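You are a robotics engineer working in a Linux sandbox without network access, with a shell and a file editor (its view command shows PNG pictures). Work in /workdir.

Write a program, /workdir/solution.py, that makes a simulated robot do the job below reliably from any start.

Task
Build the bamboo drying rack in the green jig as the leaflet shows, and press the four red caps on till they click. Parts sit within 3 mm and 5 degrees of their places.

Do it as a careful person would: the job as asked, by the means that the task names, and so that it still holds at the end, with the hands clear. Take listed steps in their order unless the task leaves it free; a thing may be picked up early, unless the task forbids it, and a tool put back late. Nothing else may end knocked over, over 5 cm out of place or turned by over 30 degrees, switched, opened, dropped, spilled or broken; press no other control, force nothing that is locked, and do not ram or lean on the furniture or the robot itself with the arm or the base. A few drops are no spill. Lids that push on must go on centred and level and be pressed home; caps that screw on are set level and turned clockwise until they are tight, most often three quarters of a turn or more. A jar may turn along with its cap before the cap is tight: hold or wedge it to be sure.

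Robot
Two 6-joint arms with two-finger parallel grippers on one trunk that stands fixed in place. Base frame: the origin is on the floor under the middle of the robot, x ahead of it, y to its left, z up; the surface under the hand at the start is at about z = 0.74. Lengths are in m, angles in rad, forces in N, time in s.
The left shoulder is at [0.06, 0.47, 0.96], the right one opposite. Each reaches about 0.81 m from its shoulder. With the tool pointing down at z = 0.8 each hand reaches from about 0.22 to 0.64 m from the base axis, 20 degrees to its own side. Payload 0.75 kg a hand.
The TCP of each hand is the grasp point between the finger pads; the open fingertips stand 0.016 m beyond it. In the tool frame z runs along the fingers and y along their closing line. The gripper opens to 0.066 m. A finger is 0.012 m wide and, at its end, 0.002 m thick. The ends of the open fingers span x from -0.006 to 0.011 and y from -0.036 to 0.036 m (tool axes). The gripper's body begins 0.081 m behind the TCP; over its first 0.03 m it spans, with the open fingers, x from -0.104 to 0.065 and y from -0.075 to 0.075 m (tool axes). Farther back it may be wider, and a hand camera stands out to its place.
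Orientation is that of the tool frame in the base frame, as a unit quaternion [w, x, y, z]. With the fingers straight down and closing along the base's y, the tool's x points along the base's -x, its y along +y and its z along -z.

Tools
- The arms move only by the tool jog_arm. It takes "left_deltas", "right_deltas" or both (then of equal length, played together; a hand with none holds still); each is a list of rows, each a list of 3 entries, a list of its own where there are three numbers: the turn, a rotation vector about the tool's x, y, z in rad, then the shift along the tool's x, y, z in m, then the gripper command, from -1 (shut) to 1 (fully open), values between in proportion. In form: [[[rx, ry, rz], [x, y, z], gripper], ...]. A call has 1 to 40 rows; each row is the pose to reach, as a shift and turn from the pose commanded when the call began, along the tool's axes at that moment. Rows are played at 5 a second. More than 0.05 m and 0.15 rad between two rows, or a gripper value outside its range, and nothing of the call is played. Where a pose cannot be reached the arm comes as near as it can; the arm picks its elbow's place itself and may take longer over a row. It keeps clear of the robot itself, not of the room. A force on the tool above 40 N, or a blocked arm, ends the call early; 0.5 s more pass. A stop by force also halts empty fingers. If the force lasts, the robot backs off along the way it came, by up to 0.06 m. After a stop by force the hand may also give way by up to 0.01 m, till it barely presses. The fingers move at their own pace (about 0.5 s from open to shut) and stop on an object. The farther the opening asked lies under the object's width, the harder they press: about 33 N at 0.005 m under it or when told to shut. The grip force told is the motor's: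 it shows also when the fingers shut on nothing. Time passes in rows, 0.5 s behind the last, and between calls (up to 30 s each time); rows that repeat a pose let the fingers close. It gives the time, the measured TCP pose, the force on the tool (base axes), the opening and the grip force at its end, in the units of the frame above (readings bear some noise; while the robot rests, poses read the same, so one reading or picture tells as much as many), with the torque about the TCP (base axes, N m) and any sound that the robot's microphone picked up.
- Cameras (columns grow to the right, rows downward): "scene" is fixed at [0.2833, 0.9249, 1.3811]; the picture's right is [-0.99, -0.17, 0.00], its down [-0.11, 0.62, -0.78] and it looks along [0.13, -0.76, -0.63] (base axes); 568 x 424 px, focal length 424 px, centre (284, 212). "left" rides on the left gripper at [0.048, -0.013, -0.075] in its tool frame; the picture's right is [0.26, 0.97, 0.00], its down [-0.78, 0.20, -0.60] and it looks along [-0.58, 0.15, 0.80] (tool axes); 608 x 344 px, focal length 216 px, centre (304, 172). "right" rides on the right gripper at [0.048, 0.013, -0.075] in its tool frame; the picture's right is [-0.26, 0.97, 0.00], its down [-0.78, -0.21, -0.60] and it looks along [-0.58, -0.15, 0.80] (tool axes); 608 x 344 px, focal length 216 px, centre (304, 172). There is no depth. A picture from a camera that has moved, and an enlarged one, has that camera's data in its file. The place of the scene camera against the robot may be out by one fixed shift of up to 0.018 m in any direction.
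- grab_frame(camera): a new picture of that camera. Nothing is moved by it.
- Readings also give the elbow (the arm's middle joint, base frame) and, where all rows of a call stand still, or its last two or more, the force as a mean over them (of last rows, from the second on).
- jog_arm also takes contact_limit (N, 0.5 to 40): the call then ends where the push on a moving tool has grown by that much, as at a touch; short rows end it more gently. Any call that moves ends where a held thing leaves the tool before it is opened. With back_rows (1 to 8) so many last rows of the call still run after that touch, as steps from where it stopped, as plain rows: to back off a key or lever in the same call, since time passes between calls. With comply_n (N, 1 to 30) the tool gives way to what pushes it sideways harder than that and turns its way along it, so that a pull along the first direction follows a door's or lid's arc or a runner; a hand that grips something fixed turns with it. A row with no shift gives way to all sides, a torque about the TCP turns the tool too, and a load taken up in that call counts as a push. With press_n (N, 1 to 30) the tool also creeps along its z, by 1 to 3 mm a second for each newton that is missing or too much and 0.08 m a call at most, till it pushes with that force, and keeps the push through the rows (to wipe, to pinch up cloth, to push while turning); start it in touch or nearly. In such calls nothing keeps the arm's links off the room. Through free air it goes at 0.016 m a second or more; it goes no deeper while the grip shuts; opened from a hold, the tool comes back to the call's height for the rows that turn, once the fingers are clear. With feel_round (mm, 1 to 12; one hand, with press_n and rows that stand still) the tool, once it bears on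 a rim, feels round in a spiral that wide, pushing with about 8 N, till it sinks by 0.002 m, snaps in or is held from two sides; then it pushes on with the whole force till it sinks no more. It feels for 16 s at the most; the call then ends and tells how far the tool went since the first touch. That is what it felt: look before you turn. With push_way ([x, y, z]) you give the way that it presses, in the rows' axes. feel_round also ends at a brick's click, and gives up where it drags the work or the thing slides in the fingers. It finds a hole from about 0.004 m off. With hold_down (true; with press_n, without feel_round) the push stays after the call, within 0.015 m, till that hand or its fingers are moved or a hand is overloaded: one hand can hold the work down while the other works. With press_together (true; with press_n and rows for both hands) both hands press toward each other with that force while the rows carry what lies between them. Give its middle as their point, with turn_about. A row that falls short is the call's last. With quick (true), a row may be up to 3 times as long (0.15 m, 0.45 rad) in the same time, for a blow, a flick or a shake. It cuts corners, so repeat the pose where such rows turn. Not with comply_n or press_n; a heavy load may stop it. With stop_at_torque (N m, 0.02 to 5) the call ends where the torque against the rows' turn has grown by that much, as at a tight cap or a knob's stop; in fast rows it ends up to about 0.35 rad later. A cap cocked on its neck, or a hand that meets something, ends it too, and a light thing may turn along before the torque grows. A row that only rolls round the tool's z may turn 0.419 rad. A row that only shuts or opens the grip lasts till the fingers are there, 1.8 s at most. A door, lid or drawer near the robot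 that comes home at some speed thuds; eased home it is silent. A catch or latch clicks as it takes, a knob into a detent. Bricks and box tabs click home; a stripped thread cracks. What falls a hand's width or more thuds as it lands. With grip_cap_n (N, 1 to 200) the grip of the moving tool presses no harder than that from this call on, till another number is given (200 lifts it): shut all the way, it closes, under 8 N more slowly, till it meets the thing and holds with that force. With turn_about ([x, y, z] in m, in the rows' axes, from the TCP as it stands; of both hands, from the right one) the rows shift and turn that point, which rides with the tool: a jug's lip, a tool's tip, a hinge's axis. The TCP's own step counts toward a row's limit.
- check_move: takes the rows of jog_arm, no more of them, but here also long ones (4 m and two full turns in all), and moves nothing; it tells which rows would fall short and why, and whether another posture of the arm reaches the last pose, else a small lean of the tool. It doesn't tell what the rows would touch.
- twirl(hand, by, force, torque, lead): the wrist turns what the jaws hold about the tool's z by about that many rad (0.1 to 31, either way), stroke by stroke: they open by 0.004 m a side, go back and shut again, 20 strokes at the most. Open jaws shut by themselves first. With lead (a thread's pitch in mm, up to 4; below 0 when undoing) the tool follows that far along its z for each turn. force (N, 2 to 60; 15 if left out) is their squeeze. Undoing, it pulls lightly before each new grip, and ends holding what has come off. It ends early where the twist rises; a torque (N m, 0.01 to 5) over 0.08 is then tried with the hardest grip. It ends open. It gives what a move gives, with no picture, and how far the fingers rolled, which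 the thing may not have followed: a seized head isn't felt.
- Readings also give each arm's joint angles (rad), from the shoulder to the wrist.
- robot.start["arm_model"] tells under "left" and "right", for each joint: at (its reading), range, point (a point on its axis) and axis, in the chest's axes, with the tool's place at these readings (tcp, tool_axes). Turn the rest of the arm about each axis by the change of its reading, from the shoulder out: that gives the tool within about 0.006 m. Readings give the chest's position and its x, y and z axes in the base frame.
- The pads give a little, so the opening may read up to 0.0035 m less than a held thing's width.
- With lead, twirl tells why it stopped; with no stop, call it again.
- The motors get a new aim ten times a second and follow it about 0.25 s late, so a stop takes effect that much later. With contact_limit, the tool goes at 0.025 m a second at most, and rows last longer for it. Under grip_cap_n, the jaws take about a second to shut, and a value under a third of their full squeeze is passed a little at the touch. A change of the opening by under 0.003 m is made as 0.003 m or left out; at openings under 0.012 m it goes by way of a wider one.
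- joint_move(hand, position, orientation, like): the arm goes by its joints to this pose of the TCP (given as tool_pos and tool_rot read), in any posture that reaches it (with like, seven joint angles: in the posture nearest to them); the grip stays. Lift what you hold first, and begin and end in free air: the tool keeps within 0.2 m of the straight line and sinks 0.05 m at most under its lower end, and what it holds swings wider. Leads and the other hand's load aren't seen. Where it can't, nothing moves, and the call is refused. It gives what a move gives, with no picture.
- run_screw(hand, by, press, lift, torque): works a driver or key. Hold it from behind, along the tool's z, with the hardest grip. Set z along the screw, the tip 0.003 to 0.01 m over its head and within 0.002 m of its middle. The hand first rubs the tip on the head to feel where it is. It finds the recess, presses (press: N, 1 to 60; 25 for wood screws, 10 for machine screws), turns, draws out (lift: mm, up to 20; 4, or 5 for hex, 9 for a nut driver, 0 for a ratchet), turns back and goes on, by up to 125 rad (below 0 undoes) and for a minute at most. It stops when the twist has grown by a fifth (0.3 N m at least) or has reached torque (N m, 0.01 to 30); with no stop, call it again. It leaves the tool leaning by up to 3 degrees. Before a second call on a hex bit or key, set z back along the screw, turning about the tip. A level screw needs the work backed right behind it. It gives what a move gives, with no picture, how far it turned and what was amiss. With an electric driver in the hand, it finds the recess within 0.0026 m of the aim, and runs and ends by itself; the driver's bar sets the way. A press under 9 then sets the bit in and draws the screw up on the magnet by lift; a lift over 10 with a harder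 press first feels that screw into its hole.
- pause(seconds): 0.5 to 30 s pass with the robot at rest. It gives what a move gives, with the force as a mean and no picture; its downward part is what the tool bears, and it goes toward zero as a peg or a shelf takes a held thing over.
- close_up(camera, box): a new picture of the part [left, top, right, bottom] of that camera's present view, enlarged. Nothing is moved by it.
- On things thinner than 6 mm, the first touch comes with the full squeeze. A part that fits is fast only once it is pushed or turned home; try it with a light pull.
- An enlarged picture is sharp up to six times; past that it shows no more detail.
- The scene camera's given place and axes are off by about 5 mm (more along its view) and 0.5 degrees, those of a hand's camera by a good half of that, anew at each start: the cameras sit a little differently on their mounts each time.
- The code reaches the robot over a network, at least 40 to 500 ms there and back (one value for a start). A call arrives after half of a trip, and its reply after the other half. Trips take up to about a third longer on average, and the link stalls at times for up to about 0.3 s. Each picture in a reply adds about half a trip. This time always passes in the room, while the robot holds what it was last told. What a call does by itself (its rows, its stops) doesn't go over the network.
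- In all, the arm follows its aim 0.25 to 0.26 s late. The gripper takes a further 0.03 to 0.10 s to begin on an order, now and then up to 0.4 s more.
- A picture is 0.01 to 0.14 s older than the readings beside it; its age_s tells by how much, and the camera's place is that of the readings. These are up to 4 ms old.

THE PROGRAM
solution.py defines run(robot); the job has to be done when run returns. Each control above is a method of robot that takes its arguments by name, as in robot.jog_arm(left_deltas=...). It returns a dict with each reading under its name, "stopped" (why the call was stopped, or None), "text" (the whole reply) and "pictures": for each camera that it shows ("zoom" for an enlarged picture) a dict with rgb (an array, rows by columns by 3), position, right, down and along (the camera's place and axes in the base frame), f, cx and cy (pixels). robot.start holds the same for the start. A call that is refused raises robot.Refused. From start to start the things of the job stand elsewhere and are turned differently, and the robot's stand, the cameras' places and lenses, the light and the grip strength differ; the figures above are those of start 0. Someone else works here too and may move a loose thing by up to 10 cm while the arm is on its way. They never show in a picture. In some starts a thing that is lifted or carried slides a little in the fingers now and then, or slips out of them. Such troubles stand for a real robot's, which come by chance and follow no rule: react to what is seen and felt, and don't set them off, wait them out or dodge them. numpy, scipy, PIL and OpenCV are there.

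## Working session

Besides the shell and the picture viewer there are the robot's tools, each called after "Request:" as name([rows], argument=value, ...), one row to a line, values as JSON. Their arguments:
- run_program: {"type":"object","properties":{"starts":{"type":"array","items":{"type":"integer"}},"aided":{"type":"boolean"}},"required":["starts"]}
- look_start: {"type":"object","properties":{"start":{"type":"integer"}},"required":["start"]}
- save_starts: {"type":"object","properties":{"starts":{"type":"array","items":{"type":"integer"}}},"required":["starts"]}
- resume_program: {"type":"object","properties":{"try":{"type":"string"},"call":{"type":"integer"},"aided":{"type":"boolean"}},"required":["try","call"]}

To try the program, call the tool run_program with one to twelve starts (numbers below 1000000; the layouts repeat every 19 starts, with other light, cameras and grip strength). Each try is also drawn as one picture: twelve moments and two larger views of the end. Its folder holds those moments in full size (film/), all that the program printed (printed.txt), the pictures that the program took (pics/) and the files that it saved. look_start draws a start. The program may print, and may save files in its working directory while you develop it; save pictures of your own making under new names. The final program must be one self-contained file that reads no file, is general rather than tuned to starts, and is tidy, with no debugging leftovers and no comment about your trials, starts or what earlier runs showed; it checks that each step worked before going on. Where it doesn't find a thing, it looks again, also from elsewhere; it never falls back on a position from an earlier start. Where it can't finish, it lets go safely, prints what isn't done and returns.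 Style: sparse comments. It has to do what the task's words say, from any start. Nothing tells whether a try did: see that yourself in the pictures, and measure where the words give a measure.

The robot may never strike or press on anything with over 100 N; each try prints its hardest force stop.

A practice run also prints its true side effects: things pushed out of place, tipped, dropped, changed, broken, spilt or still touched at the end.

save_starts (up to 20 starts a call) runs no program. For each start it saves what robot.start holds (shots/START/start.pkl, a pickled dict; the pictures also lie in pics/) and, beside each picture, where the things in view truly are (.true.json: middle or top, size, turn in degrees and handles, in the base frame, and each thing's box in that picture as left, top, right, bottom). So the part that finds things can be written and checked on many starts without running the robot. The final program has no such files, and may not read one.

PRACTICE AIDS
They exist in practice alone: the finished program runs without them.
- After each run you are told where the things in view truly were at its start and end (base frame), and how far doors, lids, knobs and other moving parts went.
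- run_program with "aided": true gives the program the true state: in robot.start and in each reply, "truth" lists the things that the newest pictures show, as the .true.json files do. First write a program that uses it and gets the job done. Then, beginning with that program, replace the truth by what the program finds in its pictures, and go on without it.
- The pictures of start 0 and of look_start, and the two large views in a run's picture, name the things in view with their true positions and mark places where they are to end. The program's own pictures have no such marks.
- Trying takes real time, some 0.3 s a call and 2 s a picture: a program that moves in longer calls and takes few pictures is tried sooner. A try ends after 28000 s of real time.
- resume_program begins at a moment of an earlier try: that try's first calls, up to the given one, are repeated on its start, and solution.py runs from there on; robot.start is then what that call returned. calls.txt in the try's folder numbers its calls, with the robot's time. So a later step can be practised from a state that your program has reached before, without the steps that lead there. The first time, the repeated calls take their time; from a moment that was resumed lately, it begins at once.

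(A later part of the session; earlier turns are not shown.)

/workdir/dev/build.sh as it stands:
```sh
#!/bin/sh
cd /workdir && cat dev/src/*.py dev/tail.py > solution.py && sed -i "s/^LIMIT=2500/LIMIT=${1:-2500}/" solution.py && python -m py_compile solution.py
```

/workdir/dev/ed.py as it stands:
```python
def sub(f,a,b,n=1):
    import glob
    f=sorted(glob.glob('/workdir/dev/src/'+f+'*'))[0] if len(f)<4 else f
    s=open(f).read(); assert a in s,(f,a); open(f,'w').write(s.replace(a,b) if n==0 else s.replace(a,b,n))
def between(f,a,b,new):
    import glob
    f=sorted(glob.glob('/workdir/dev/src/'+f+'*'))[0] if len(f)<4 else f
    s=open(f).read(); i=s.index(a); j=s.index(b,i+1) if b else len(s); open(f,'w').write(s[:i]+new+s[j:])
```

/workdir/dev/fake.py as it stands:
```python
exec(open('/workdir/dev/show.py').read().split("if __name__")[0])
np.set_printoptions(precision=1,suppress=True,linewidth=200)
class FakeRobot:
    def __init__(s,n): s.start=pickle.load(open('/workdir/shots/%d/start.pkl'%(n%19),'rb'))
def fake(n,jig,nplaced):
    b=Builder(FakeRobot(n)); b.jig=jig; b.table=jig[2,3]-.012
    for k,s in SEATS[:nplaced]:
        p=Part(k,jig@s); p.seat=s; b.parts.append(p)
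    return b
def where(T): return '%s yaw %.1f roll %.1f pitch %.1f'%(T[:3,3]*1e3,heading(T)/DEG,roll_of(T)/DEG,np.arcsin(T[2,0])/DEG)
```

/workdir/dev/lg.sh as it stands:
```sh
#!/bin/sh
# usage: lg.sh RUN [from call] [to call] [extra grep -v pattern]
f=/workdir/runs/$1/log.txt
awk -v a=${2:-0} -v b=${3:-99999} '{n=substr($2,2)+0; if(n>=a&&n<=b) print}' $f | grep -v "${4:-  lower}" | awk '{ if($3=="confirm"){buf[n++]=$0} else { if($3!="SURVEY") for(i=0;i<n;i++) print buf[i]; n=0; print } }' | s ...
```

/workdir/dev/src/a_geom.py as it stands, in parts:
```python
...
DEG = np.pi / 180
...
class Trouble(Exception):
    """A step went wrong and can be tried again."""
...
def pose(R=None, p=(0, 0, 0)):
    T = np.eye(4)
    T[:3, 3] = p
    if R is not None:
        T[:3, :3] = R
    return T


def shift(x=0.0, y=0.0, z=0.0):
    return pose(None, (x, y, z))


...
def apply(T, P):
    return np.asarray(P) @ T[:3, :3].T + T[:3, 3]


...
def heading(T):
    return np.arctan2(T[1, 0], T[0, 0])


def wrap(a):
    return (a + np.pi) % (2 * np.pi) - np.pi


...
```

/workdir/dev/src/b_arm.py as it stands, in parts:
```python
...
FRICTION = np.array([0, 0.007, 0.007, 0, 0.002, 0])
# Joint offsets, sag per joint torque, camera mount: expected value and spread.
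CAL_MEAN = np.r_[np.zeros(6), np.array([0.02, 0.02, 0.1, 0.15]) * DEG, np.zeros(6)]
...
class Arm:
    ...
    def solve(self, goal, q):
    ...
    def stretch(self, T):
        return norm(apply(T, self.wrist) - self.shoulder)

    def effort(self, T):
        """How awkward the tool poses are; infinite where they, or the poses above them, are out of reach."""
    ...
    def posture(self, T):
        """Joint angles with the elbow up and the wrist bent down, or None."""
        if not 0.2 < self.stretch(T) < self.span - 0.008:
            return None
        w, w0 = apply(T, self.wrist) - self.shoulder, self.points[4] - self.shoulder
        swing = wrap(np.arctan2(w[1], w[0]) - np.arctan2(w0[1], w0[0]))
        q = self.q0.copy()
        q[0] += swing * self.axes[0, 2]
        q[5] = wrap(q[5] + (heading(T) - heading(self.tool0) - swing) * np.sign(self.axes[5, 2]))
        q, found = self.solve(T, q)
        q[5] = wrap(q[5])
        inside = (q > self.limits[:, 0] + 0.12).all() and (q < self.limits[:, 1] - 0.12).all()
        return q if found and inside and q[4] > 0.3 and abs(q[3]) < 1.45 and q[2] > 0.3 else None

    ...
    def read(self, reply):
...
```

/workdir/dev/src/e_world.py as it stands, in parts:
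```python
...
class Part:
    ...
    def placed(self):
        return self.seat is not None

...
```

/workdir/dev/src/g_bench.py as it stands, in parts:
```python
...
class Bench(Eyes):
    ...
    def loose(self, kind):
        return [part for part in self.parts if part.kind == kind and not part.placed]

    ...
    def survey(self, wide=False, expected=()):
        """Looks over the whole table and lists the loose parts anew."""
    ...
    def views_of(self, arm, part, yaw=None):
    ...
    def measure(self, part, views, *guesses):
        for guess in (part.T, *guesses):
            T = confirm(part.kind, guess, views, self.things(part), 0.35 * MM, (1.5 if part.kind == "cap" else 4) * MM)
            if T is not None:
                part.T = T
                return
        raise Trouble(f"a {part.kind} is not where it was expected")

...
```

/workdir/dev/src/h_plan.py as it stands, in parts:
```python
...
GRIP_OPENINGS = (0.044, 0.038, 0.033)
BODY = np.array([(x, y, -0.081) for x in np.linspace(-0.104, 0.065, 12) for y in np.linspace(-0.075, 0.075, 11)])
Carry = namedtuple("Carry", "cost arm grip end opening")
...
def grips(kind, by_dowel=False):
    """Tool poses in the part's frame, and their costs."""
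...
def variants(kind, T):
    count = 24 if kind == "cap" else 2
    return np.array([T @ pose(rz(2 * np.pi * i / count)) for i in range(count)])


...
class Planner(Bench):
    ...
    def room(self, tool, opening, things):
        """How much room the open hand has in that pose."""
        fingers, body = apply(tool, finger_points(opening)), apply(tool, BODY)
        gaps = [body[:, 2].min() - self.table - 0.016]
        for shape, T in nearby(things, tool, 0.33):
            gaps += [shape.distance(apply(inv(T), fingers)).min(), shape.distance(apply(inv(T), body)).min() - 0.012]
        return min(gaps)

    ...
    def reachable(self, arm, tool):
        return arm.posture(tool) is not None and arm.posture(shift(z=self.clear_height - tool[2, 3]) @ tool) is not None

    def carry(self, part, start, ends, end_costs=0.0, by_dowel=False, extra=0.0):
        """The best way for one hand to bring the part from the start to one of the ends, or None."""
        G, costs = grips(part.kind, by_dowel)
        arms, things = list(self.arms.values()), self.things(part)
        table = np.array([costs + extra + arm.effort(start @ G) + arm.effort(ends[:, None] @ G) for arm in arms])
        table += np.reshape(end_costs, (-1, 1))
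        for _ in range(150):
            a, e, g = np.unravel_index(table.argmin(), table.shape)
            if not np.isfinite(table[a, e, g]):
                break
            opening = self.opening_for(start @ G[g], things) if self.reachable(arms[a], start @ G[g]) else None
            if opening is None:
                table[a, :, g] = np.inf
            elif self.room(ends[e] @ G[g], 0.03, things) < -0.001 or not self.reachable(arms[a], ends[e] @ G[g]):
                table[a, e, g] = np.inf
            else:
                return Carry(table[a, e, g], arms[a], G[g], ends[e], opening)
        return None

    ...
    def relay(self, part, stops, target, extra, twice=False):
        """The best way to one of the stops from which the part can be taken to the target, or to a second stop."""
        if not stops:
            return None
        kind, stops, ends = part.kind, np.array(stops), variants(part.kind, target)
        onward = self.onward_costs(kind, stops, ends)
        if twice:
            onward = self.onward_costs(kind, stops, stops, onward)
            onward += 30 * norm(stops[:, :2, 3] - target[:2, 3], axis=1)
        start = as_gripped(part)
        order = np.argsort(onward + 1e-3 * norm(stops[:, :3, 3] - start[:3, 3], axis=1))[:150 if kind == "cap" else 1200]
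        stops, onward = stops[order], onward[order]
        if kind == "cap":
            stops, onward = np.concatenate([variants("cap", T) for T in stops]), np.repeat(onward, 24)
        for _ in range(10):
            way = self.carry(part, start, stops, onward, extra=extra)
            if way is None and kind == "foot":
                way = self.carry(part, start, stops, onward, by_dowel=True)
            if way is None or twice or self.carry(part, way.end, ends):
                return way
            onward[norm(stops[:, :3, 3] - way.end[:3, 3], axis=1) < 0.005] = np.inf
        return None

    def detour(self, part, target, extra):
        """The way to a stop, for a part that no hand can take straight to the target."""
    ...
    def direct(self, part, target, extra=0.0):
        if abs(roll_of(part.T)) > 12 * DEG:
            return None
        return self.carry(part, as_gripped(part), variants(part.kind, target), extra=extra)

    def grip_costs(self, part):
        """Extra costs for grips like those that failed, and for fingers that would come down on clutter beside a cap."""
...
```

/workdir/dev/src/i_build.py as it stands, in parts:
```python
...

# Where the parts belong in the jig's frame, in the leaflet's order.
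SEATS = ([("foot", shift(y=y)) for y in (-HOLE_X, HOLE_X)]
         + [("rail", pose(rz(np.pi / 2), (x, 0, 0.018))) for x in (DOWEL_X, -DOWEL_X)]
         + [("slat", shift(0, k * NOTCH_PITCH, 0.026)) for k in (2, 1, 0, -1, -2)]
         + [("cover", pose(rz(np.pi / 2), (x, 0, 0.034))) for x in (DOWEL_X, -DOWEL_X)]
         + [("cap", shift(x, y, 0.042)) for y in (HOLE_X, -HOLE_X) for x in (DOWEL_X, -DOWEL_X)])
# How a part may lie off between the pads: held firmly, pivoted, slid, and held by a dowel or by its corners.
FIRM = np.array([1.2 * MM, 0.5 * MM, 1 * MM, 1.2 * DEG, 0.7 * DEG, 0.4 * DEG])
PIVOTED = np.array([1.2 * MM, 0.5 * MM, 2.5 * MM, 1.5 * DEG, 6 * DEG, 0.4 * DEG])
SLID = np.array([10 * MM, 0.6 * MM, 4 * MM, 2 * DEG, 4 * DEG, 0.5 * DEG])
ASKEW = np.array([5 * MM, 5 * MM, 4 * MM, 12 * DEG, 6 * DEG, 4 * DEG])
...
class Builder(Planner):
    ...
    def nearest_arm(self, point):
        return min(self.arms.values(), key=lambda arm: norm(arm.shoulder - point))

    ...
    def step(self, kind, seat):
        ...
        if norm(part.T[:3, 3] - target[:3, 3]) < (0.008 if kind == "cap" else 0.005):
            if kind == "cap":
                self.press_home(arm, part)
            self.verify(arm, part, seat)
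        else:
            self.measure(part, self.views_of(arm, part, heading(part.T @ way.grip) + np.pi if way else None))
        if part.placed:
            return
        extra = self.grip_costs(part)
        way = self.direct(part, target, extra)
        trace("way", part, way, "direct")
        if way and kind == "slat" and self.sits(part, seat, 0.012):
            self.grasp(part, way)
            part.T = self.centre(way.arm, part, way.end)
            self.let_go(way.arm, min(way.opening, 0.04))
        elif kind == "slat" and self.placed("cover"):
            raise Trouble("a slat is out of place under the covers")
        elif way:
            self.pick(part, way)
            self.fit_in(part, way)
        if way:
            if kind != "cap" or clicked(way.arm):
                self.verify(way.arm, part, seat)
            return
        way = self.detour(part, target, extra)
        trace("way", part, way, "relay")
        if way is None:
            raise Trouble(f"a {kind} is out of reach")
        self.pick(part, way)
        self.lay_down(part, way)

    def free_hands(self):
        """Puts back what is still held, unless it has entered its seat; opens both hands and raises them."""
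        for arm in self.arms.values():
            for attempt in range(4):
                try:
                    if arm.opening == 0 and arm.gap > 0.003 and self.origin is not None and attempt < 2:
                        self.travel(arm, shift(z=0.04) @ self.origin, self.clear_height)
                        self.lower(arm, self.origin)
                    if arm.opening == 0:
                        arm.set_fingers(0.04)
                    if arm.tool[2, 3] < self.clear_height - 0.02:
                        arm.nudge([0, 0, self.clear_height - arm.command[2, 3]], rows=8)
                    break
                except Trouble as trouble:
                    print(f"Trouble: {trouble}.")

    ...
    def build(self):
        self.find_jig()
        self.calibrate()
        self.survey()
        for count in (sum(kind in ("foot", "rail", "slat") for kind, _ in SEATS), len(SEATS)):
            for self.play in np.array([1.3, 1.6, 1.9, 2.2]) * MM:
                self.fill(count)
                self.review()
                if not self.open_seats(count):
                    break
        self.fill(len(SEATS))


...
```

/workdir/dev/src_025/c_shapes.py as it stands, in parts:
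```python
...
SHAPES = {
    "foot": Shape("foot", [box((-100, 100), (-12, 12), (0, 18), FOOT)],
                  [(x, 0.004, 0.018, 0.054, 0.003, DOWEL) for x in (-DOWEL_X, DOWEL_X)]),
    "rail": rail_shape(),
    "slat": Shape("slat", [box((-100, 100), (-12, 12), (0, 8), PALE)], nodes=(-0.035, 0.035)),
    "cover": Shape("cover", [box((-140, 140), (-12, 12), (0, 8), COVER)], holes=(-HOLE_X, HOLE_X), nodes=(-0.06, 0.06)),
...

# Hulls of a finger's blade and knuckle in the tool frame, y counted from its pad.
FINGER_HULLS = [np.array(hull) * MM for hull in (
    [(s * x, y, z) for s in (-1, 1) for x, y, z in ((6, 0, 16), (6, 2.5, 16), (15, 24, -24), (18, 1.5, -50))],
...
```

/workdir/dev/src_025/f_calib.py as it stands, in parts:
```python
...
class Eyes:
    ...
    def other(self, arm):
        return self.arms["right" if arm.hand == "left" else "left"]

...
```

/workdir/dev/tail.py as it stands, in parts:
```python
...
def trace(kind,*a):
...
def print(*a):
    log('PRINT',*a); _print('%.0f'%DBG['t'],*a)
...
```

```bash
cd /workdir; cat > /tmp/t1.py <<'E'
exec(open('/workdir/dev/fake.py').read())
b=fake(0,pose(None,(.41,.115,.752)),0)
G,costs=grips('cap')
for xy in [(0.63,-0.03),(0.67,-0.10),(0.74,-0.27),(0.71,0.14),(0.72,-0.19),(0.60,-0.02)]:
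    T=shift(*xy,.74)
    for arm in b.arms.values():
        e=arm.effort(T@G)
        ok=np.flatnonzero(np.isfinite(e))
        if not len(ok): continue
        print(xy,arm.hand,'r %.3f'%norm(T[:2,3]-arm.shoulder[:2]),len(ok),sum(b.reachable(arm,T@G[i]) for i in ok), sum(b.room(T@G[i],.033,[])>0 for i in ok))
        for i in ok[np.argsort((e+costs)[ok])][:4]:
            tool=T@G[i]
            w=apply(tool,arm.wrist)-arm.shoulder
            q=arm.q0.copy(); w0=arm.points[4]-arm.shoulder
            swing=wrap(np.arctan2(w[1],w[0])-np.arctan2(w0[1],w0[0])); q[0]+=swing*arm.axes[0,2]
            q[5] = wrap(q[5] + (heading(tool) - heading(arm.tool0) - swing) * np.sign(arm.axes[5, 2]))
            q,f=arm.solve(tool,q)
            print('   lean %.0f'%(np.arccos(-tool[2,2])/DEG),'stretch %.3f'%arm.stretch(tool),f,q.round(2).tolist(),'room %.1f'%(b.room(tool,.033,[])*1e3))
print(arm.span, arm.wrist)
E
python /tmp/t1.py
```

```text
(0.63, -0.03) right r 0.720 10 0 10
   lean 40 stretch 0.588 True [0.63, 1.22, 0.68, 0.19, 0.57, -0.28] room 25.4
   lean 40 stretch 0.589 True [0.69, 1.22, 0.67, -0.2, 0.57, 0.29] room 25.4
   lean 45 stretch 0.576 True [0.62, 1.17, 0.82, 0.3, 0.39, -0.4] room 15.9
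   lean 45 stretch 0.576 True [0.69, 1.17, 0.82, -0.31, 0.39, 0.41] room 15.9
(0.67, -0.1) right r 0.713 12 0 12
   lean 40 stretch 0.581 True [0.55, 1.17, 0.78, -0.04, 0.5, 0.05] room 25.4
   lean 40 stretch 0.585 True [0.49, 1.19, 0.72, 0.35, 0.58, -0.52] room 25.4
   lean 45 stretch 0.568 True [0.55, 1.13, 0.9, -0.06, 0.33, 0.08] room 15.9
   lean 40 stretch 0.587 True [0.61, 1.21, 0.69, -0.39, 0.61, 0.6] room 25.4
(0.74, -0.27) right r 0.709 14 0 14
   lean 40 stretch 0.576 True [0.29, 1.14, 0.83, -0.04, 0.48, 0.06] room 25.4
   lean 35 stretch 0.590 True [0.29, 1.21, 0.66, -0.03, 0.67, 0.04] room 34.6
   lean 40 stretch 0.581 True [0.23, 1.17, 0.77, 0.36, 0.55, -0.54] room 25.4
   lean 40 stretch 0.583 True [0.35, 1.18, 0.75, -0.41, 0.58, 0.62] room 25.4
(0.71, 0.14) left r 0.729 6 0 6
   lean 45 stretch 0.584 True [0.46, 1.21, 0.73, 0.12, 0.42, -0.16] room 15.9
   lean 45 stretch 0.588 True [0.52, 1.23, 0.69, -0.4, 0.49, 0.54] room 15.9
   lean 50 stretch 0.573 True [0.45, 1.17, 0.85, 0.22, 0.25, -0.26] room 6.2
   lean 45 stretch 0.593 True [0.39, 1.27, 0.61, 0.52, 0.58, -0.73] room 15.9
(0.72, -0.19) right r 0.717 10 0 10
   lean 40 stretch 0.585 True [0.37, 1.19, 0.72, 0.19, 0.54, -0.28] room 25.4
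   lean 40 stretch 0.586 True [0.43, 1.2, 0.71, -0.21, 0.55, 0.31] room 25.4
   lean 45 stretch 0.573 True [0.37, 1.15, 0.86, 0.3, 0.37, -0.39] room 15.9
   lean 45 stretch 0.573 True [0.44, 1.15, 0.85, -0.34, 0.38, 0.44] room 15.9
(0.6, -0.02) left r 0.729 6 0 6
   lean 45 stretch 0.584 True [0.72, 1.21, 0.73, 0.11, 0.42, -0.14] room 15.9
   lean 45 stretch 0.588 True [0.79, 1.23, 0.68, -0.4, 0.49, 0.55] room 15.9
   lean 50 stretch 0.573 True [0.72, 1.18, 0.85, 0.2, 0.25, -0.23] room 6.2
   lean 45 stretch 0.593 True [0.66, 1.27, 0.61, 0.51, 0.58, -0.72] room 15.9
(0.6, -0.02) right r 0.703 16 1 16
   lean 35 stretch 0.584 True [0.68, 1.17, 0.73, 0.11, 0.64, -0.18] room 34.6
   lean 40 stretch 0.571 True [0.67, 1.12, 0.88, 0.16, 0.46, -0.23] room 25.4
   lean 35 stretch 0.586 True [0.73, 1.18, 0.71, -0.19, 0.66, 0.32] room 34.6
   lean 40 stretch 0.572 True [0.73, 1.12, 0.86, -0.29, 0.49, 0.42] room 25.4
0.605851745492062 [-0.   0.  -0.2]
```

```bash
cd /workdir; cat > /tmp/e1.py <<'E'
exec(open('dev/ed.py').read())
sub('b_','''        inside = (q > self.limits[:, 0] + 0.12).all() and (q < self.limits[:, 1] - 0.12).all()
        return q if found and inside and q[4] > 0.3 and''','''        inside = (q > self.limits[:, 0] + 0.12).all() and (q < self.limits[:, 1] - LIMIT_MARGIN).all()
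        return q if found and inside and q[4] > 0.22 and''')
sub('b_','''# Joint offsets, sag''','''LIMIT_MARGIN = np.array([0.12, 0.03, 0.12, 0.12, 0.12, 0.12])
# Joint offsets, sag''')
sub('h_','''BODY = np.array([(x, y, -0.081) for x in np.linspace(-0.104, 0.065, 12) for y in np.linspace(-0.075, 0.075, 11)])''',
'''BODY = np.array([(x, y, -0.081) for x in np.linspace(-0.104, 0.065, 14) for y in np.linspace(-0.075, 0.075, 13)
                 if abs(x) < 0.045 or abs(y) < 0.04])''')
sub('h_','''by_dowel=False, extra=0.0):
        """The best way for one hand to bring the part from the start to one of the ends, or None."""
        G, costs = grips(part.kind, by_dowel)
        arms, things = list(self.arms.values()), self.things(part)
''','''by_dowel=False, extra=0.0, later=False):
        """The best way for one hand to bring the part from the start to one of the ends, or None.

        Later means: when the rack stands."""
        G, costs = grips(part.kind, by_dowel)
        arms, things = list(self.arms.values()), self.things(part)
        if later and not self.placed("cover"):
            things += [(SHAPES[kind], self.jig @ seat) for kind, seat in SEATS if kind != "cap"]
''')
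sub('h_','''self.carry(part, way.end, ends):''','''self.carry(part, way.end, ends, later=kind == "cap"):''')
sub('i_','''    def free_hands(self):''','''    def fetch_ahead(self):
        """Brings near those caps that the rack would put out of reach."""
        for part in self.loose("cap"):
            if self.carry(part, part.T, variants("cap", part.T), later=True):
                continue
            try:
                self.measure(part, self.views_of(self.nearest_arm(part.middle), part))
                self.pass_on(part, self.jig @ SEATS[-1][1])
            except Trouble as trouble:
                print(f"Trouble: {trouble}.")
                self.free_hands()

    def free_hands(self):''')
sub('i_','''            return
        way = self.detour(part, target, extra)
        trace("way", part, way, "relay")
        if way is None:
            raise Trouble(f"a {kind} is out of reach")
''','''        else:
            self.pass_on(part, target)

    def pass_on(self, part, target):
        way = self.detour(part, target, self.grip_costs(part))
        trace("way", part, way, "relay")
        if way is None:
            raise Trouble(f"a {part.kind} is out of reach")
''')
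sub('i_','''        extra = self.grip_costs(part)
        way = self.direct(part, target, extra)''','''        way = self.direct(part, target, self.grip_costs(part))''')
sub('i_','''        self.survey()
        for count''','''        self.survey()
        self.fetch_ahead()
        for count''')
# SEATS belongs with the shapes
s=open('dev/src/i_build.py').read()
i=s.index('# Where the parts belong'); j=s.index('# How a part may lie off')
blk=s[i:j]; open('dev/src/i_build.py','w').write((s[:i]+s[j:]).replace('4)]\n\n\n# How a part','4)]\n# How a part'))
sub('c_','''
# Hulls of a finger''',blk+'''
# Hulls of a finger''')
sub('/workdir/dev/t_plan.py','''    out=[]
''','''    out=[]
    for part in b.loose('cap'):
        if not b.carry(part,part.T,variants('cap',part.T),later=True):
            way=b.detour(part,jig@SEATS[-1][1],0.0)
            out.append('fetch(%.2f,%.2f)'%tuple(part.T[:2,3])+('FAIL' if way is None else '%s%.0f'%(way.arm.hand[0],np.arccos(-way.grip[2,2])/DEG)))
            if way: part.T=way.end
''')
E
python /tmp/e1.py && dev/build.sh && (python dev/t_plan.py 0 2 4 6 7 & python dev/t_plan.py 0 14 15 16 18; wait)
```

```text
2 fo:r45dl sl:l25 sl:r25l sl:r25l sl:r25l ca:l25 ca:l30 ca:r40 ca:r25 [2s]
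4 sl:l25 ca:l50 ca:r40 [1s]
14 fo:l25 fo:r35l sl:r30l sl:r30l sl:r30l sl:r35 ca:l30 ca:r25 ca:r40 [4s]
6 sl:l25 sl:r30 ca:l30 ca:r45l ca:r25 ca:r35 [2s]
15 fo:l30dl sl:l25 ca:l25 ca:l45 ca:r40 [2s]
7 fo:l25dl fo:r35dl sl:r30l sl:r30l sl:r30l sl:r35 sl:r25 ca:r40l ca:r25 [3s]
16 fetch(0.62,-0.03)FAIL fo:l35!8 sl:l30 sl:r30 ca:r40l ca:r25 ca:r25 [6s]
18 fetch(0.65,0.09)l35 fo:r35dl fo:l30dl sl:l30 sl:rl30 sl:rl30 sl:rl30 sl:rl30 ca:r40l ca:r40 [16s]
```

```bash
cd /workdir; cat > /tmp/e1.py <<'E'
exec(open('dev/ed.py').read())
sub('h_','''        if later and not self.placed("cover"):
            things += [(SHAPES[kind], self.jig @ seat) for kind, seat in SEATS if kind != "cap"]
''','''        if later:
            things = self.things(part, *(other for other in self.parts if other.kind != "cap"))
            things += [(SHAPES[kind], self.jig @ seat) for kind, seat in SEATS if kind != "cap"]
''')
E
python /tmp/e1.py && dev/build.sh && (python dev/t_plan.py 0 0 1 3 5 8 9 16 & python dev/t_plan.py 0 10 11 12 13 17 18; wait)
```

```text
0 fo:l25 sl:l35 sl:r30 ca:r25l ca:r25 [2s]
10 fo:r40l sl:l30 sl:rl30 sl:rl30 sl:rl30 sl:r40 ca:r30l ca:r30 [2s]
1 fo:r30 fo:l30dl sl:r30l sl:r30l sl:r30l sl:r45!8 sl:r25 ca:r25l ca:r25 [3s]
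11 fo:l25 fo:l25 sl:r30l sl:r30l sl:r30l sl:r35 sl:r25 ca:r30l ca:r25 [5s]
3 fo:l25 fo:r40dl sl:r30l sl:r30l sl:r30l sl:r35 sl:r25 ca:r25 [3s]
12 fo:l25 sl:l35 sl:r30l sl:r30l sl:r30 sl:r25 ca:r35l ca:r25 [2s]
5 fo:r30 fo:ldl sl:r30l sl:r30l sl:r30l sl:r35 ca:l35 ca:r25 ca:r35 [2s]
8 fo:l35l sl:l25 ca:l35 [3s]
13 fo:r25 fo:l30dl sl:r40 ca:r35l ca:r30 [4s]
9 fo:l30 fo:r35dl sl:l35 sl:r30l sl:r30l sl:r35 sl:r25 ca:r25 [2s]
17 fo:l35l sl:l25 sl:l30 sl:rl30 ca:r35l [4s]
16 fo:l35!8 sl:l30 sl:r30 ca:r40l ca:r25 ca:r25 [3s]
18 fetch(0.65,0.09)l35 fo:r35dl fo:l30dl sl:l30 sl:rl35 sl:rl40 sl:rl40 sl:rl40 ca:r40l ca:r40 [5s]
```

Request:
run_program(starts=[0,2,3,4], aided=true)

```text
start 0: the program ran to its end; ended at 2947 s after 2026 calls; force stops 0; side effects: none; picture: runs/026_start0/film.png
truly, at the start (base frame, m): dowelled foot middle [0.515, 0.218, 0.767], turned 1.0 degrees; notched rail middle [0.383, 0.369, 0.748], turned -5.0 degrees; green cover strip middle [0.389, 0.441, 0.744], turned 4.0 degrees; dowelled foot middle [0.513, -0.012, 0.767], turned 2.0 degrees; notched rail middle [0.581, 0.332, 0.748], turned -97.0 degrees; green cover strip middle [0.388, 0.553, 0.756], turned -5.0 degrees; bamboo slat middle [0.373, -0.027, 0.756], turned 3.0 degrees; bamboo slat middle [0.378, -0.089, 0.756], turned -2.0 degrees; bamboo slat middle [0.359, -0.16, 0.756], turned 3.0 degrees; bamboo slat middle [0.367, -0.209, 0.756], turned 1.0 degrees; bamboo slat middle [0.355, -0.275, 0.756], turned -5.0 degrees; dowel cap middle [0.587, 0.136, 0.749], turned 10.0 degrees; dowel cap middle [0.504, -0.227, 0.749], turned -56.0 degrees; dowel cap middle [0.589, -0.096, 0.749], turned -69.0 degrees; dowel cap middle [0.606, -0.239, 0.749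], turned -107.0 degrees; red cracker pack middle [0.31, -0.375, 0.75], turned -2.0 degrees
truly, at the end (base frame, m): dowelled foot middle [0.359, 0.044, 0.779], turned 90.0 degrees; notched rail middle [0.434, 0.166, 0.778], turned -90.0 degrees; green cover strip middle [0.434, 0.166, 0.79], turned -90.0 degrees; dowelled foot middle [0.359, 0.288, 0.779], turned 90.0 degrees; notched rail middle [0.285, 0.165, 0.778], turned -90.0 degrees; green cover strip middle [0.285, 0.166, 0.79], turned -90.0 degrees; bamboo slat middle [0.359, 0.25, 0.782], turned 0.0 degrees; bamboo slat middle [0.36, 0.208, 0.782], turned 0.0 degrees; bamboo slat middle [0.359, 0.166, 0.782], turned 0.0 degrees; bamboo slat middle [0.36, 0.124, 0.782], turned 0.0 degrees; bamboo slat middle [0.359, 0.082, 0.782], turned 0.0 degrees; dowel cap middle [0.434, 0.288, 0.803], turned 9.0 degrees; dowel cap middle [0.434, 0.044, 0.803], turned -24.0 degrees; dowel cap middle [0.284, 0.288, 0.803], turned 22.0 degrees; dowel cap middle [0.284, 0.044, 0.803], turned -77.0 degrees; yellow cracker pack middle [0.31, -0.465, 0.75], turned 2.0 degrees
208 Trouble: a pose is out of reach.
305 Trouble: a pose is out of reach.
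404 Trouble: a pose is out of reach.
505 Trouble: a pose is out of reach.
603 Trouble: a pose is out of reach.
704 Trouble: a pose is out of reach.
804 Trouble: a pose is out of reach.
914 Trouble: a pose is out of reach.
1736 Trouble: the left arm stopped.
2009 Trouble: a pose is out of reach.
2105 Trouble: a pose is out of reach.
2200 Trouble: a pose is out of reach.
2298 Trouble: a pose is out of reach.
2444 Trouble: a pose is out of reach.
2542 Trouble: a pose is out of reach.
cpu 247

start 2: the program ran to its end; ended at 575 s after 421 calls; force stops 0; side effects: none; picture: runs/026_start2/film.png
truly, at the start (base frame, m): dowelled foot middle [0.599, 0.233, 0.767], turned 171.0 degrees; notched rail middle [0.468, 0.417, 0.748], turned -5.0 degrees; green cover strip middle [0.435, 0.537, 0.756], turned 0.0 degrees; dowelled foot middle [0.682, -0.181, 0.767], turned 3.0 degrees; notched rail middle [0.409, 0.479, 0.748], turned -4.0 degrees; green cover strip middle [0.436, 0.579, 0.756], turned -1.0 degrees; bamboo slat middle [0.422, 0.023, 0.756], turned -4.0 degrees; bamboo slat middle [0.416, -0.039, 0.756], turned 1.0 degrees; bamboo slat middle [0.385, -0.092, 0.756], turned 2.0 degrees; bamboo slat middle [0.424, -0.154, 0.756], turned 6.0 degrees; bamboo slat middle [0.424, -0.212, 0.756], turned -4.0 degrees; dowel cap middle [0.62, 0.076, 0.749], turned -52.0 degrees; dowel cap middle [0.452, -0.287, 0.749], turned 157.0 degrees; dowel cap middle [0.559, -0.191, 0.749], turned -11.0 degrees; dowel cap middle [0.574, 0.101, 0.749], turned 41.0 degrees; red cracker pack middle [0.36, -0.325, 0.75], turned -2.0 degrees
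truly, at the end (base frame, m): dowelled foot middle [0.41, 0.097, 0.781], turned -90.0 degrees; notched rail middle [0.472, 0.415, 0.791], turned -5.0 degrees; green cover strip middle [0.435, 0.537, 0.756], turned 0.0 degrees; dowelled foot middle [0.363, 0.374, 0.782], turned 128.0 degrees; notched rail middle [0.409, 0.479, 0.748], turned -4.0 degrees; green cover strip middle [0.436, 0.579, 0.756], turned -1.0 degrees; bamboo slat middle [0.422, 0.023, 0.756], turned -4.0 degrees; bamboo slat middle [0.416, -0.039, 0.756], turned 1.0 degrees; bamboo slat middle [0.385, -0.092, 0.756], turned 2.0 degrees; bamboo slat middle [0.424, -0.154, 0.756], turned 6.0 degrees; bamboo slat middle [0.424, -0.212, 0.756], turned -4.0 degrees; dowel cap middle [0.62, 0.076, 0.749], turned -52.0 degrees; dowel cap middle [0.452, -0.287, 0.749], turned 157.0 degrees; dowel cap middle [0.559, -0.191, 0.749], turned -11.0 degrees; dowel cap middle [0.574, 0.101, 0.749], turned 41.0 degrees; yellow cracker pack middle [0.36, -0.415, 0.75], turned 2.0 degrees
558 Trouble: a rail did not go in.
Traceback (most recent call last):
  File "solution.py", line 2022, in run
    try: _run(Counting(robot))
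         ~~~~^^^^^^^^^^^^^^^^^
  File "solution.py", line 1947, in run
    builder.build()
    ~~~~~~~~~~~~~^^
  File "solution.py", line 1937, in build
    self.fill(count)
    ~~~~~~~~~^^^^^^^
  File "solution.py", line 1923, in fill
    self.survey(expected=[(kind, self.target(kind, seat))])
                                 ~~~~~~~~~~~^^^^^^^^^^^^
  File "solution.py", line 1500, in target
    local = apply(inv(T), guides)
  File "solution.py", line 81, in apply
    return np.asarray(P) @ T[:3, :3].T + T[:3, 3]
           ~~~~~~~~~~~~~~^~~~~~~~~~~~~
ValueError: matmul: Input operand 1 has a mismatch in its core dimension 0, with gufunc signature (n?,k),(k,m?)->(n?,m?) (size 3 is different from 0)

cpu 39

start 3: the program ran to its end; ended at 1701 s after 1209 calls; force stops 0; side effects: none; picture: runs/026_start3/film.png
truly, at the start (base frame, m): dowelled foot middle [0.596, 0.17, 0.767], turned 180.0 degrees; notched rail middle [0.474, 0.316, 0.748], turned -7.0 degrees; green cover strip middle [0.436, 0.432, 0.756], turned 4.0 degrees; dowelled foot middle [0.61, -0.051, 0.767], turned 34.0 degrees; notched rail middle [0.405, 0.377, 0.748], turned 1.0 degrees; green cover strip middle [0.404, 0.532, 0.744], turned 0.0 degrees; bamboo slat middle [0.397, -0.097, 0.756], turned 2.0 degrees; bamboo slat middle [0.405, -0.146, 0.756], turned 0.0 degrees; bamboo slat middle [0.429, -0.201, 0.756], turned -5.0 degrees; bamboo slat middle [0.392, -0.266, 0.756], turned -1.0 degrees; bamboo slat middle [0.405, -0.308, 0.756], turned 0.0 degrees; dowel cap middle [0.533, -0.328, 0.749], turned -180.0 degrees; dowel cap middle [0.327, -0.367, 0.749], turned -70.0 degrees; dowel cap middle [0.571, -0.195, 0.749], turned 135.0 degrees; dowel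 cap middle [0.427, -0.351, 0.749], turned 98.0 degrees; red cracker pack middle [0.36, -0.425, 0.75], turned -2.0 degrees
truly, at the end (base frame, m): dowelled foot middle [0.411, -0.007, 0.779], turned -90.0 degrees; notched rail middle [0.486, 0.115, 0.778], turned -90.0 degrees; green cover strip middle [0.485, 0.115, 0.79], turned -90.0 degrees; dowelled foot middle [0.41, 0.237, 0.779], turned 90.0 degrees; notched rail middle [0.335, 0.115, 0.778], turned -90.0 degrees; green cover strip middle [0.335, 0.116, 0.79], turned -90.0 degrees; bamboo slat middle [0.41, 0.199, 0.782], turned 0.0 degrees; bamboo slat middle [0.411, 0.157, 0.782], turned 0.0 degrees; bamboo slat middle [0.41, 0.115, 0.782], turned 0.0 degrees; bamboo slat middle [0.411, 0.073, 0.782], turned -180.0 degrees; bamboo slat middle [0.41, 0.031, 0.782], turned 0.0 degrees; dowel cap middle [0.486, -0.007, 0.803], turned -149.0 degrees; dowel cap middle [0.336, -0.006, 0.803], turned -87.0 degrees; dowel cap middle [0.485, 0.238, 0.803], turned -145.0 degrees; dowel cap middle [0.335, 0.237, 0.803], turned -170.0 degrees; yellow cracker pack middle [0.36, -0.515, 0.75], turned 2.0 degrees
truly, parts that move: noodle cracker box inner wall turns from 90 (shut) to 0 (open) degrees: -0 at the start, -0 to -0 on the way, -0 at the end; noodle cracker box wall top turns from 90 (shut) to 0 (open) degrees: -0 at the start, -0 to -0 on the way, -0 at the end; noodle cracker box front wall turns from 90 (shut) to 0 (open) degrees: -0 at the start, -0 to -0 on the way, -0 at the end
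cpu 91

start 4: the program ran to its end; ended at 1889 s after 1199 calls; force stops 0; side effects: none; picture: runs/026_start4/film.png
truly, at the start (base frame, m): dowelled foot middle [0.622, 0.372, 0.767], turned -3.0 degrees; notched rail middle [0.477, 0.518, 0.748], turned 7.0 degrees; green cover strip middle [0.469, 0.644, 0.756], turned 0.0 degrees; dowelled foot middle [0.602, 0.133, 0.767], turned 6.0 degrees; notched rail middle [0.447, 0.585, 0.748], turned -1.0 degrees; green cover strip middle [0.435, 0.693, 0.756], turned 0.0 degrees; bamboo slat middle [0.397, 0.1, 0.756], turned -1.0 degrees; bamboo slat middle [0.38, 0.057, 0.756], turned 0.0 degrees; bamboo slat middle [0.421, 0.005, 0.756], turned -5.0 degrees; bamboo slat middle [0.387, -0.063, 0.756], turned -2.0 degrees; bamboo slat middle [0.397, -0.124, 0.756], turned 2.0 degrees; dowel cap middle [0.533, 0.082, 0.749], turned -139.0 degrees; dowel cap middle [0.583, -0.139, 0.749], turned -25.0 degrees; dowel cap middle [0.561, 0.295, 0.749], turned -66.0 degrees; dowel cap middle [0.602, -0.017, 0.749], turned 176.0 degrees; red cracker pack middle [0.36, -0.225, 0.75], turned -2.0 degrees
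truly, at the end (base frame, m): dowelled foot middle [0.411, 0.192, 0.779], turned 90.0 degrees; notched rail middle [0.485, 0.314, 0.778], turned -90.0 degrees; green cover strip middle [0.485, 0.314, 0.79], turned -90.0 degrees; dowelled foot middle [0.41, 0.436, 0.779], turned 90.0 degrees; notched rail middle [0.336, 0.314, 0.778], turned -90.0 degrees; green cover strip middle [0.335, 0.314, 0.79], turned -90.0 degrees; bamboo slat middle [0.41, 0.399, 0.782], turned 0.0 degrees; bamboo slat middle [0.41, 0.357, 0.782], turned 0.0 degrees; bamboo slat middle [0.411, 0.315, 0.782], turned 0.0 degrees; bamboo slat middle [0.41, 0.273, 0.782], turned 0.0 degrees; bamboo slat middle [0.411, 0.23, 0.782], turned 0.0 degrees; dowel cap middle [0.335, 0.436, 0.803], turned -79.0 degrees; dowel cap middle [0.336, 0.192, 0.803], turned 36.0 degrees; dowel cap middle [0.485, 0.436, 0.803], turned -8.0 degrees; dowel cap middle [0.486, 0.192, 0.803], turned -146.0 degrees; noodle cracker box right front ear middle [0.324, -0.466, 0.741], turned to -0.0 degrees (shut 90.0, open 0.0)
truly, parts that move: noodle cracker box right front ear turns from 90 (shut) to 0 (open) degrees: -0 at the start, -0 to -0 on the way, -0 at the end
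1369 Trouble: a cap has been moved.
cpu 118
```

```bash
cd /workdir; dev/lg.sh 026_start0 0 330 | head -90
```

```text
#53 adjust 24 cost 112 [363.7 160.8 750.9] yaw -0.6 roll 0.0 pitch 0.0
#53 adjust 24 cost 99 [363.6 160.9 751.3] yaw -0.7 roll 0.0 pitch 0.0
#74 SURVEY {'foot': 2, 'rail': 1, 'slat': 5, 'cover': 2, 'cap': 4}
#79 confirm foot fit 76 [520.1 212.5 738.2] yaw -89.3 roll 0.7 pitch 0.1 share 0.73 shown 1.00 colour 0.58
#79 WAY direct foot [520.1 212.5 738.2] yaw -89.3 roll 0.7 pitch 0.1 left cost 0.1 lean 0 at [0. 0. 19.] open 0.044 -> [362.2 38.9 751.3] yaw -0.7 roll 0.0 pitch 0.0
#81 pregrasp fit 80 [1.2 0.5 0.3] mm [1.5 -0.1 -0.3] deg share 0.70 shown 0.00 colour 1.00
#92 picked foot gap 23.0
#96 in_hand fit 81 [0.6 -0.8 0.1] mm [0.5 -0.5 -0.1] deg share 0.85 n 75
#98 in_hand fit 86 [0.6 -0.6 -0.1] mm [0.8 -0.5 -0. ] deg share 0.87 n 78
#98 anchor [0.3 0.2 -0.1] mm [0.1 -0.1 0. ] deg
#108 slide [3.2 -2. -1.6] [-0. 0.1 0.4] lag 0.5 F [7.5 -9.5 0.4]
#109 slide [0. -1.8 1.6] [0.1 -0.3 0.1] lag 8.2 F [2.9 -4.4 -2. ]
#110 slide [-0.5 -0.9 2.1] [-0.3 0.1 -0.2] lag 10.3 F [1. -0.6 4.8]
#111 slide [-1.3 0.3 -0.2] [0.1 0.3 -0.1] lag 5.1 F [0.9 -1.3 4.1]
#111 seated foot [-1.4 0.3 -0.2] yaw -0.1 roll 0.1 pitch -0.3 lag 5.1
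#119 confirm foot fit 94 [361.6 40. 751.6] yaw -0.7 roll 0.3 pitch 0.1 share 0.68 shown 1.00 colour 0.36
#119 VERIFY foot True [-0.8 0.8 0. ] yaw -0.0 roll -0.0 pitch 0.0
#123 confirm foot fit 100 [516.7 -18.1 738.7] yaw -88.6 roll 2.9 pitch 0.2 share 0.82 shown 1.00 colour 0.50
#123 WAY direct foot [516.7 -18.1 738.7] yaw -88.6 roll 2.9 pitch 0.2 left cost 4.4 lean 25 at [-47.1 0. 20. ] open 0.044 -> [365.1 282.9 751.3] yaw -0.7 roll 0.0 pitch 0
#125 pregrasp fit 103 [0. -1.5 0.4] mm [-1.6 -0.2 0. ] deg share 0.78 shown 0.00 colour 0.99
#137 picked foot gap 23.0
#141 in_hand fit 104 [0.5 -1. -0.9] mm [0.4 0.9 -0.8] deg share 0.77 n 86
#141 PRINT Trouble: a pose is out of reach.
#159 confirm foot fit 113 [361.3 40.1 750.7] yaw -0.7 roll 0.9 pitch 0.0 share 0.78 shown 0.97 colour 0.23
#159 VERIFY foot True [-0.8 1. -0.1] yaw -0.1 roll 0.0 pitch 0.0
#180 SURVEY {'foot': 1, 'rail': 1, 'slat': 5, 'cover': 2, 'cap': 4}
#185 confirm foot fit 147 [520.7 -19.6 741.4] yaw -89.2 roll 0.1 pitch -0.5 share 0.73 shown 0.95 colour 0.48
#185 WAY direct foot [520.7 -19.6 741.4] yaw -89.2 roll 0.1 pitch -0.5 left cost 4.8 lean 25 at [-47.1 0. 20. ] open 0.044 -> [365.1 282.9 751.3] yaw -0.7 roll 0.0 pitch 
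#187 pregrasp fit 150 [-0.5 -0.8 -0.2] mm [-0.2 -0.1 0.1] deg share 0.65 shown 0.00 colour 0.99
#196 picked foot gap 23.0
#200 in_hand fit 151 [-0. -1.1 -1. ] mm [0.5 0.4 -0.3] deg share 0.77 n 85
#200 LOOSE 1 fit 152 [1.2 -0.9 -2.2] mm [0.3 -0.2 -0.2] deg share 0.82 n 92
#200 PRINT Trouble: a pose is out of reach.
#220 confirm foot fit 161 [361.7 41.1 751.5] yaw -0.6 roll 3.3 pitch 0.2 share 0.78 shown 0.97 colour 0.22
#220 VERIFY foot True [-0.8 1. -0. ] yaw -0.1 roll 0.0 pitch 0.0
#241 SURVEY {'foot': 1, 'rail': 1, 'slat': 5, 'cover': 2, 'cap': 4}
#246 confirm foot fit 195 [522.8 -20.5 740.1] yaw -89.3 roll 0.4 pitch -0.1 share 0.76 shown 0.95 colour 0.50
#246 WAY direct foot [522.8 -20.5 740.1] yaw -89.3 roll 0.4 pitch -0.1 left cost 4.9 lean 25 at [-47.1 0. 20. ] open 0.044 -> [365.1 282.9 751.3] yaw -0.7 roll 0.0 pitch 
#248 pregrasp fit 199 [0.3 -0.5 0.3] mm [-0.5 0.1 0.4] deg share 0.69 shown 0.00 colour 0.99
#259 picked foot gap 23.0
#263 in_hand fit 200 [1.6 -0.8 1.1] mm [0.2 -0.1 -0. ] deg share 0.56 n 67
#263 PRINT Trouble: a pose is out of reach.
#284 confirm foot fit 209 [361.3 40.1 750.6] yaw -0.7 roll 1.0 pitch -0.0 share 0.82 shown 0.97 colour 0.24
#284 VERIFY foot True [-0.8 1. -0. ] yaw -0.0 roll 0.0 pitch 0.0
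#305 SURVEY {'foot': 1, 'rail': 2, 'slat': 5, 'cover': 2, 'cap': 4}
#310 confirm foot fit 245 [525.4 -20.8 740.6] yaw -89.0 roll -1.5 pitch 0.1 share 0.74 shown 0.97 colour 0.49
#310 WAY direct foot [525.4 -20.8 740.6] yaw -89.0 roll -1.5 pitch 0.1 left cost 5.0 lean 25 at [-47.1 0. 20. ] open 0.044 -> [365.1 282.9 751.3] yaw -0.7 roll 0.0 pitch 
#312 pregrasp fit 248 [0.5 0.1 0.1] mm [1. 0.1 0.5] deg share 0.75 shown 0.00 colour 0.99
#323 picked foot gap 23.0
#327 in_hand fit 249 [-0. -1.3 -0.9] mm [-0.2 0.1 -0.3] deg share 0.88 n 98
#327 PRINT Trouble: a pose is out of reach.
```

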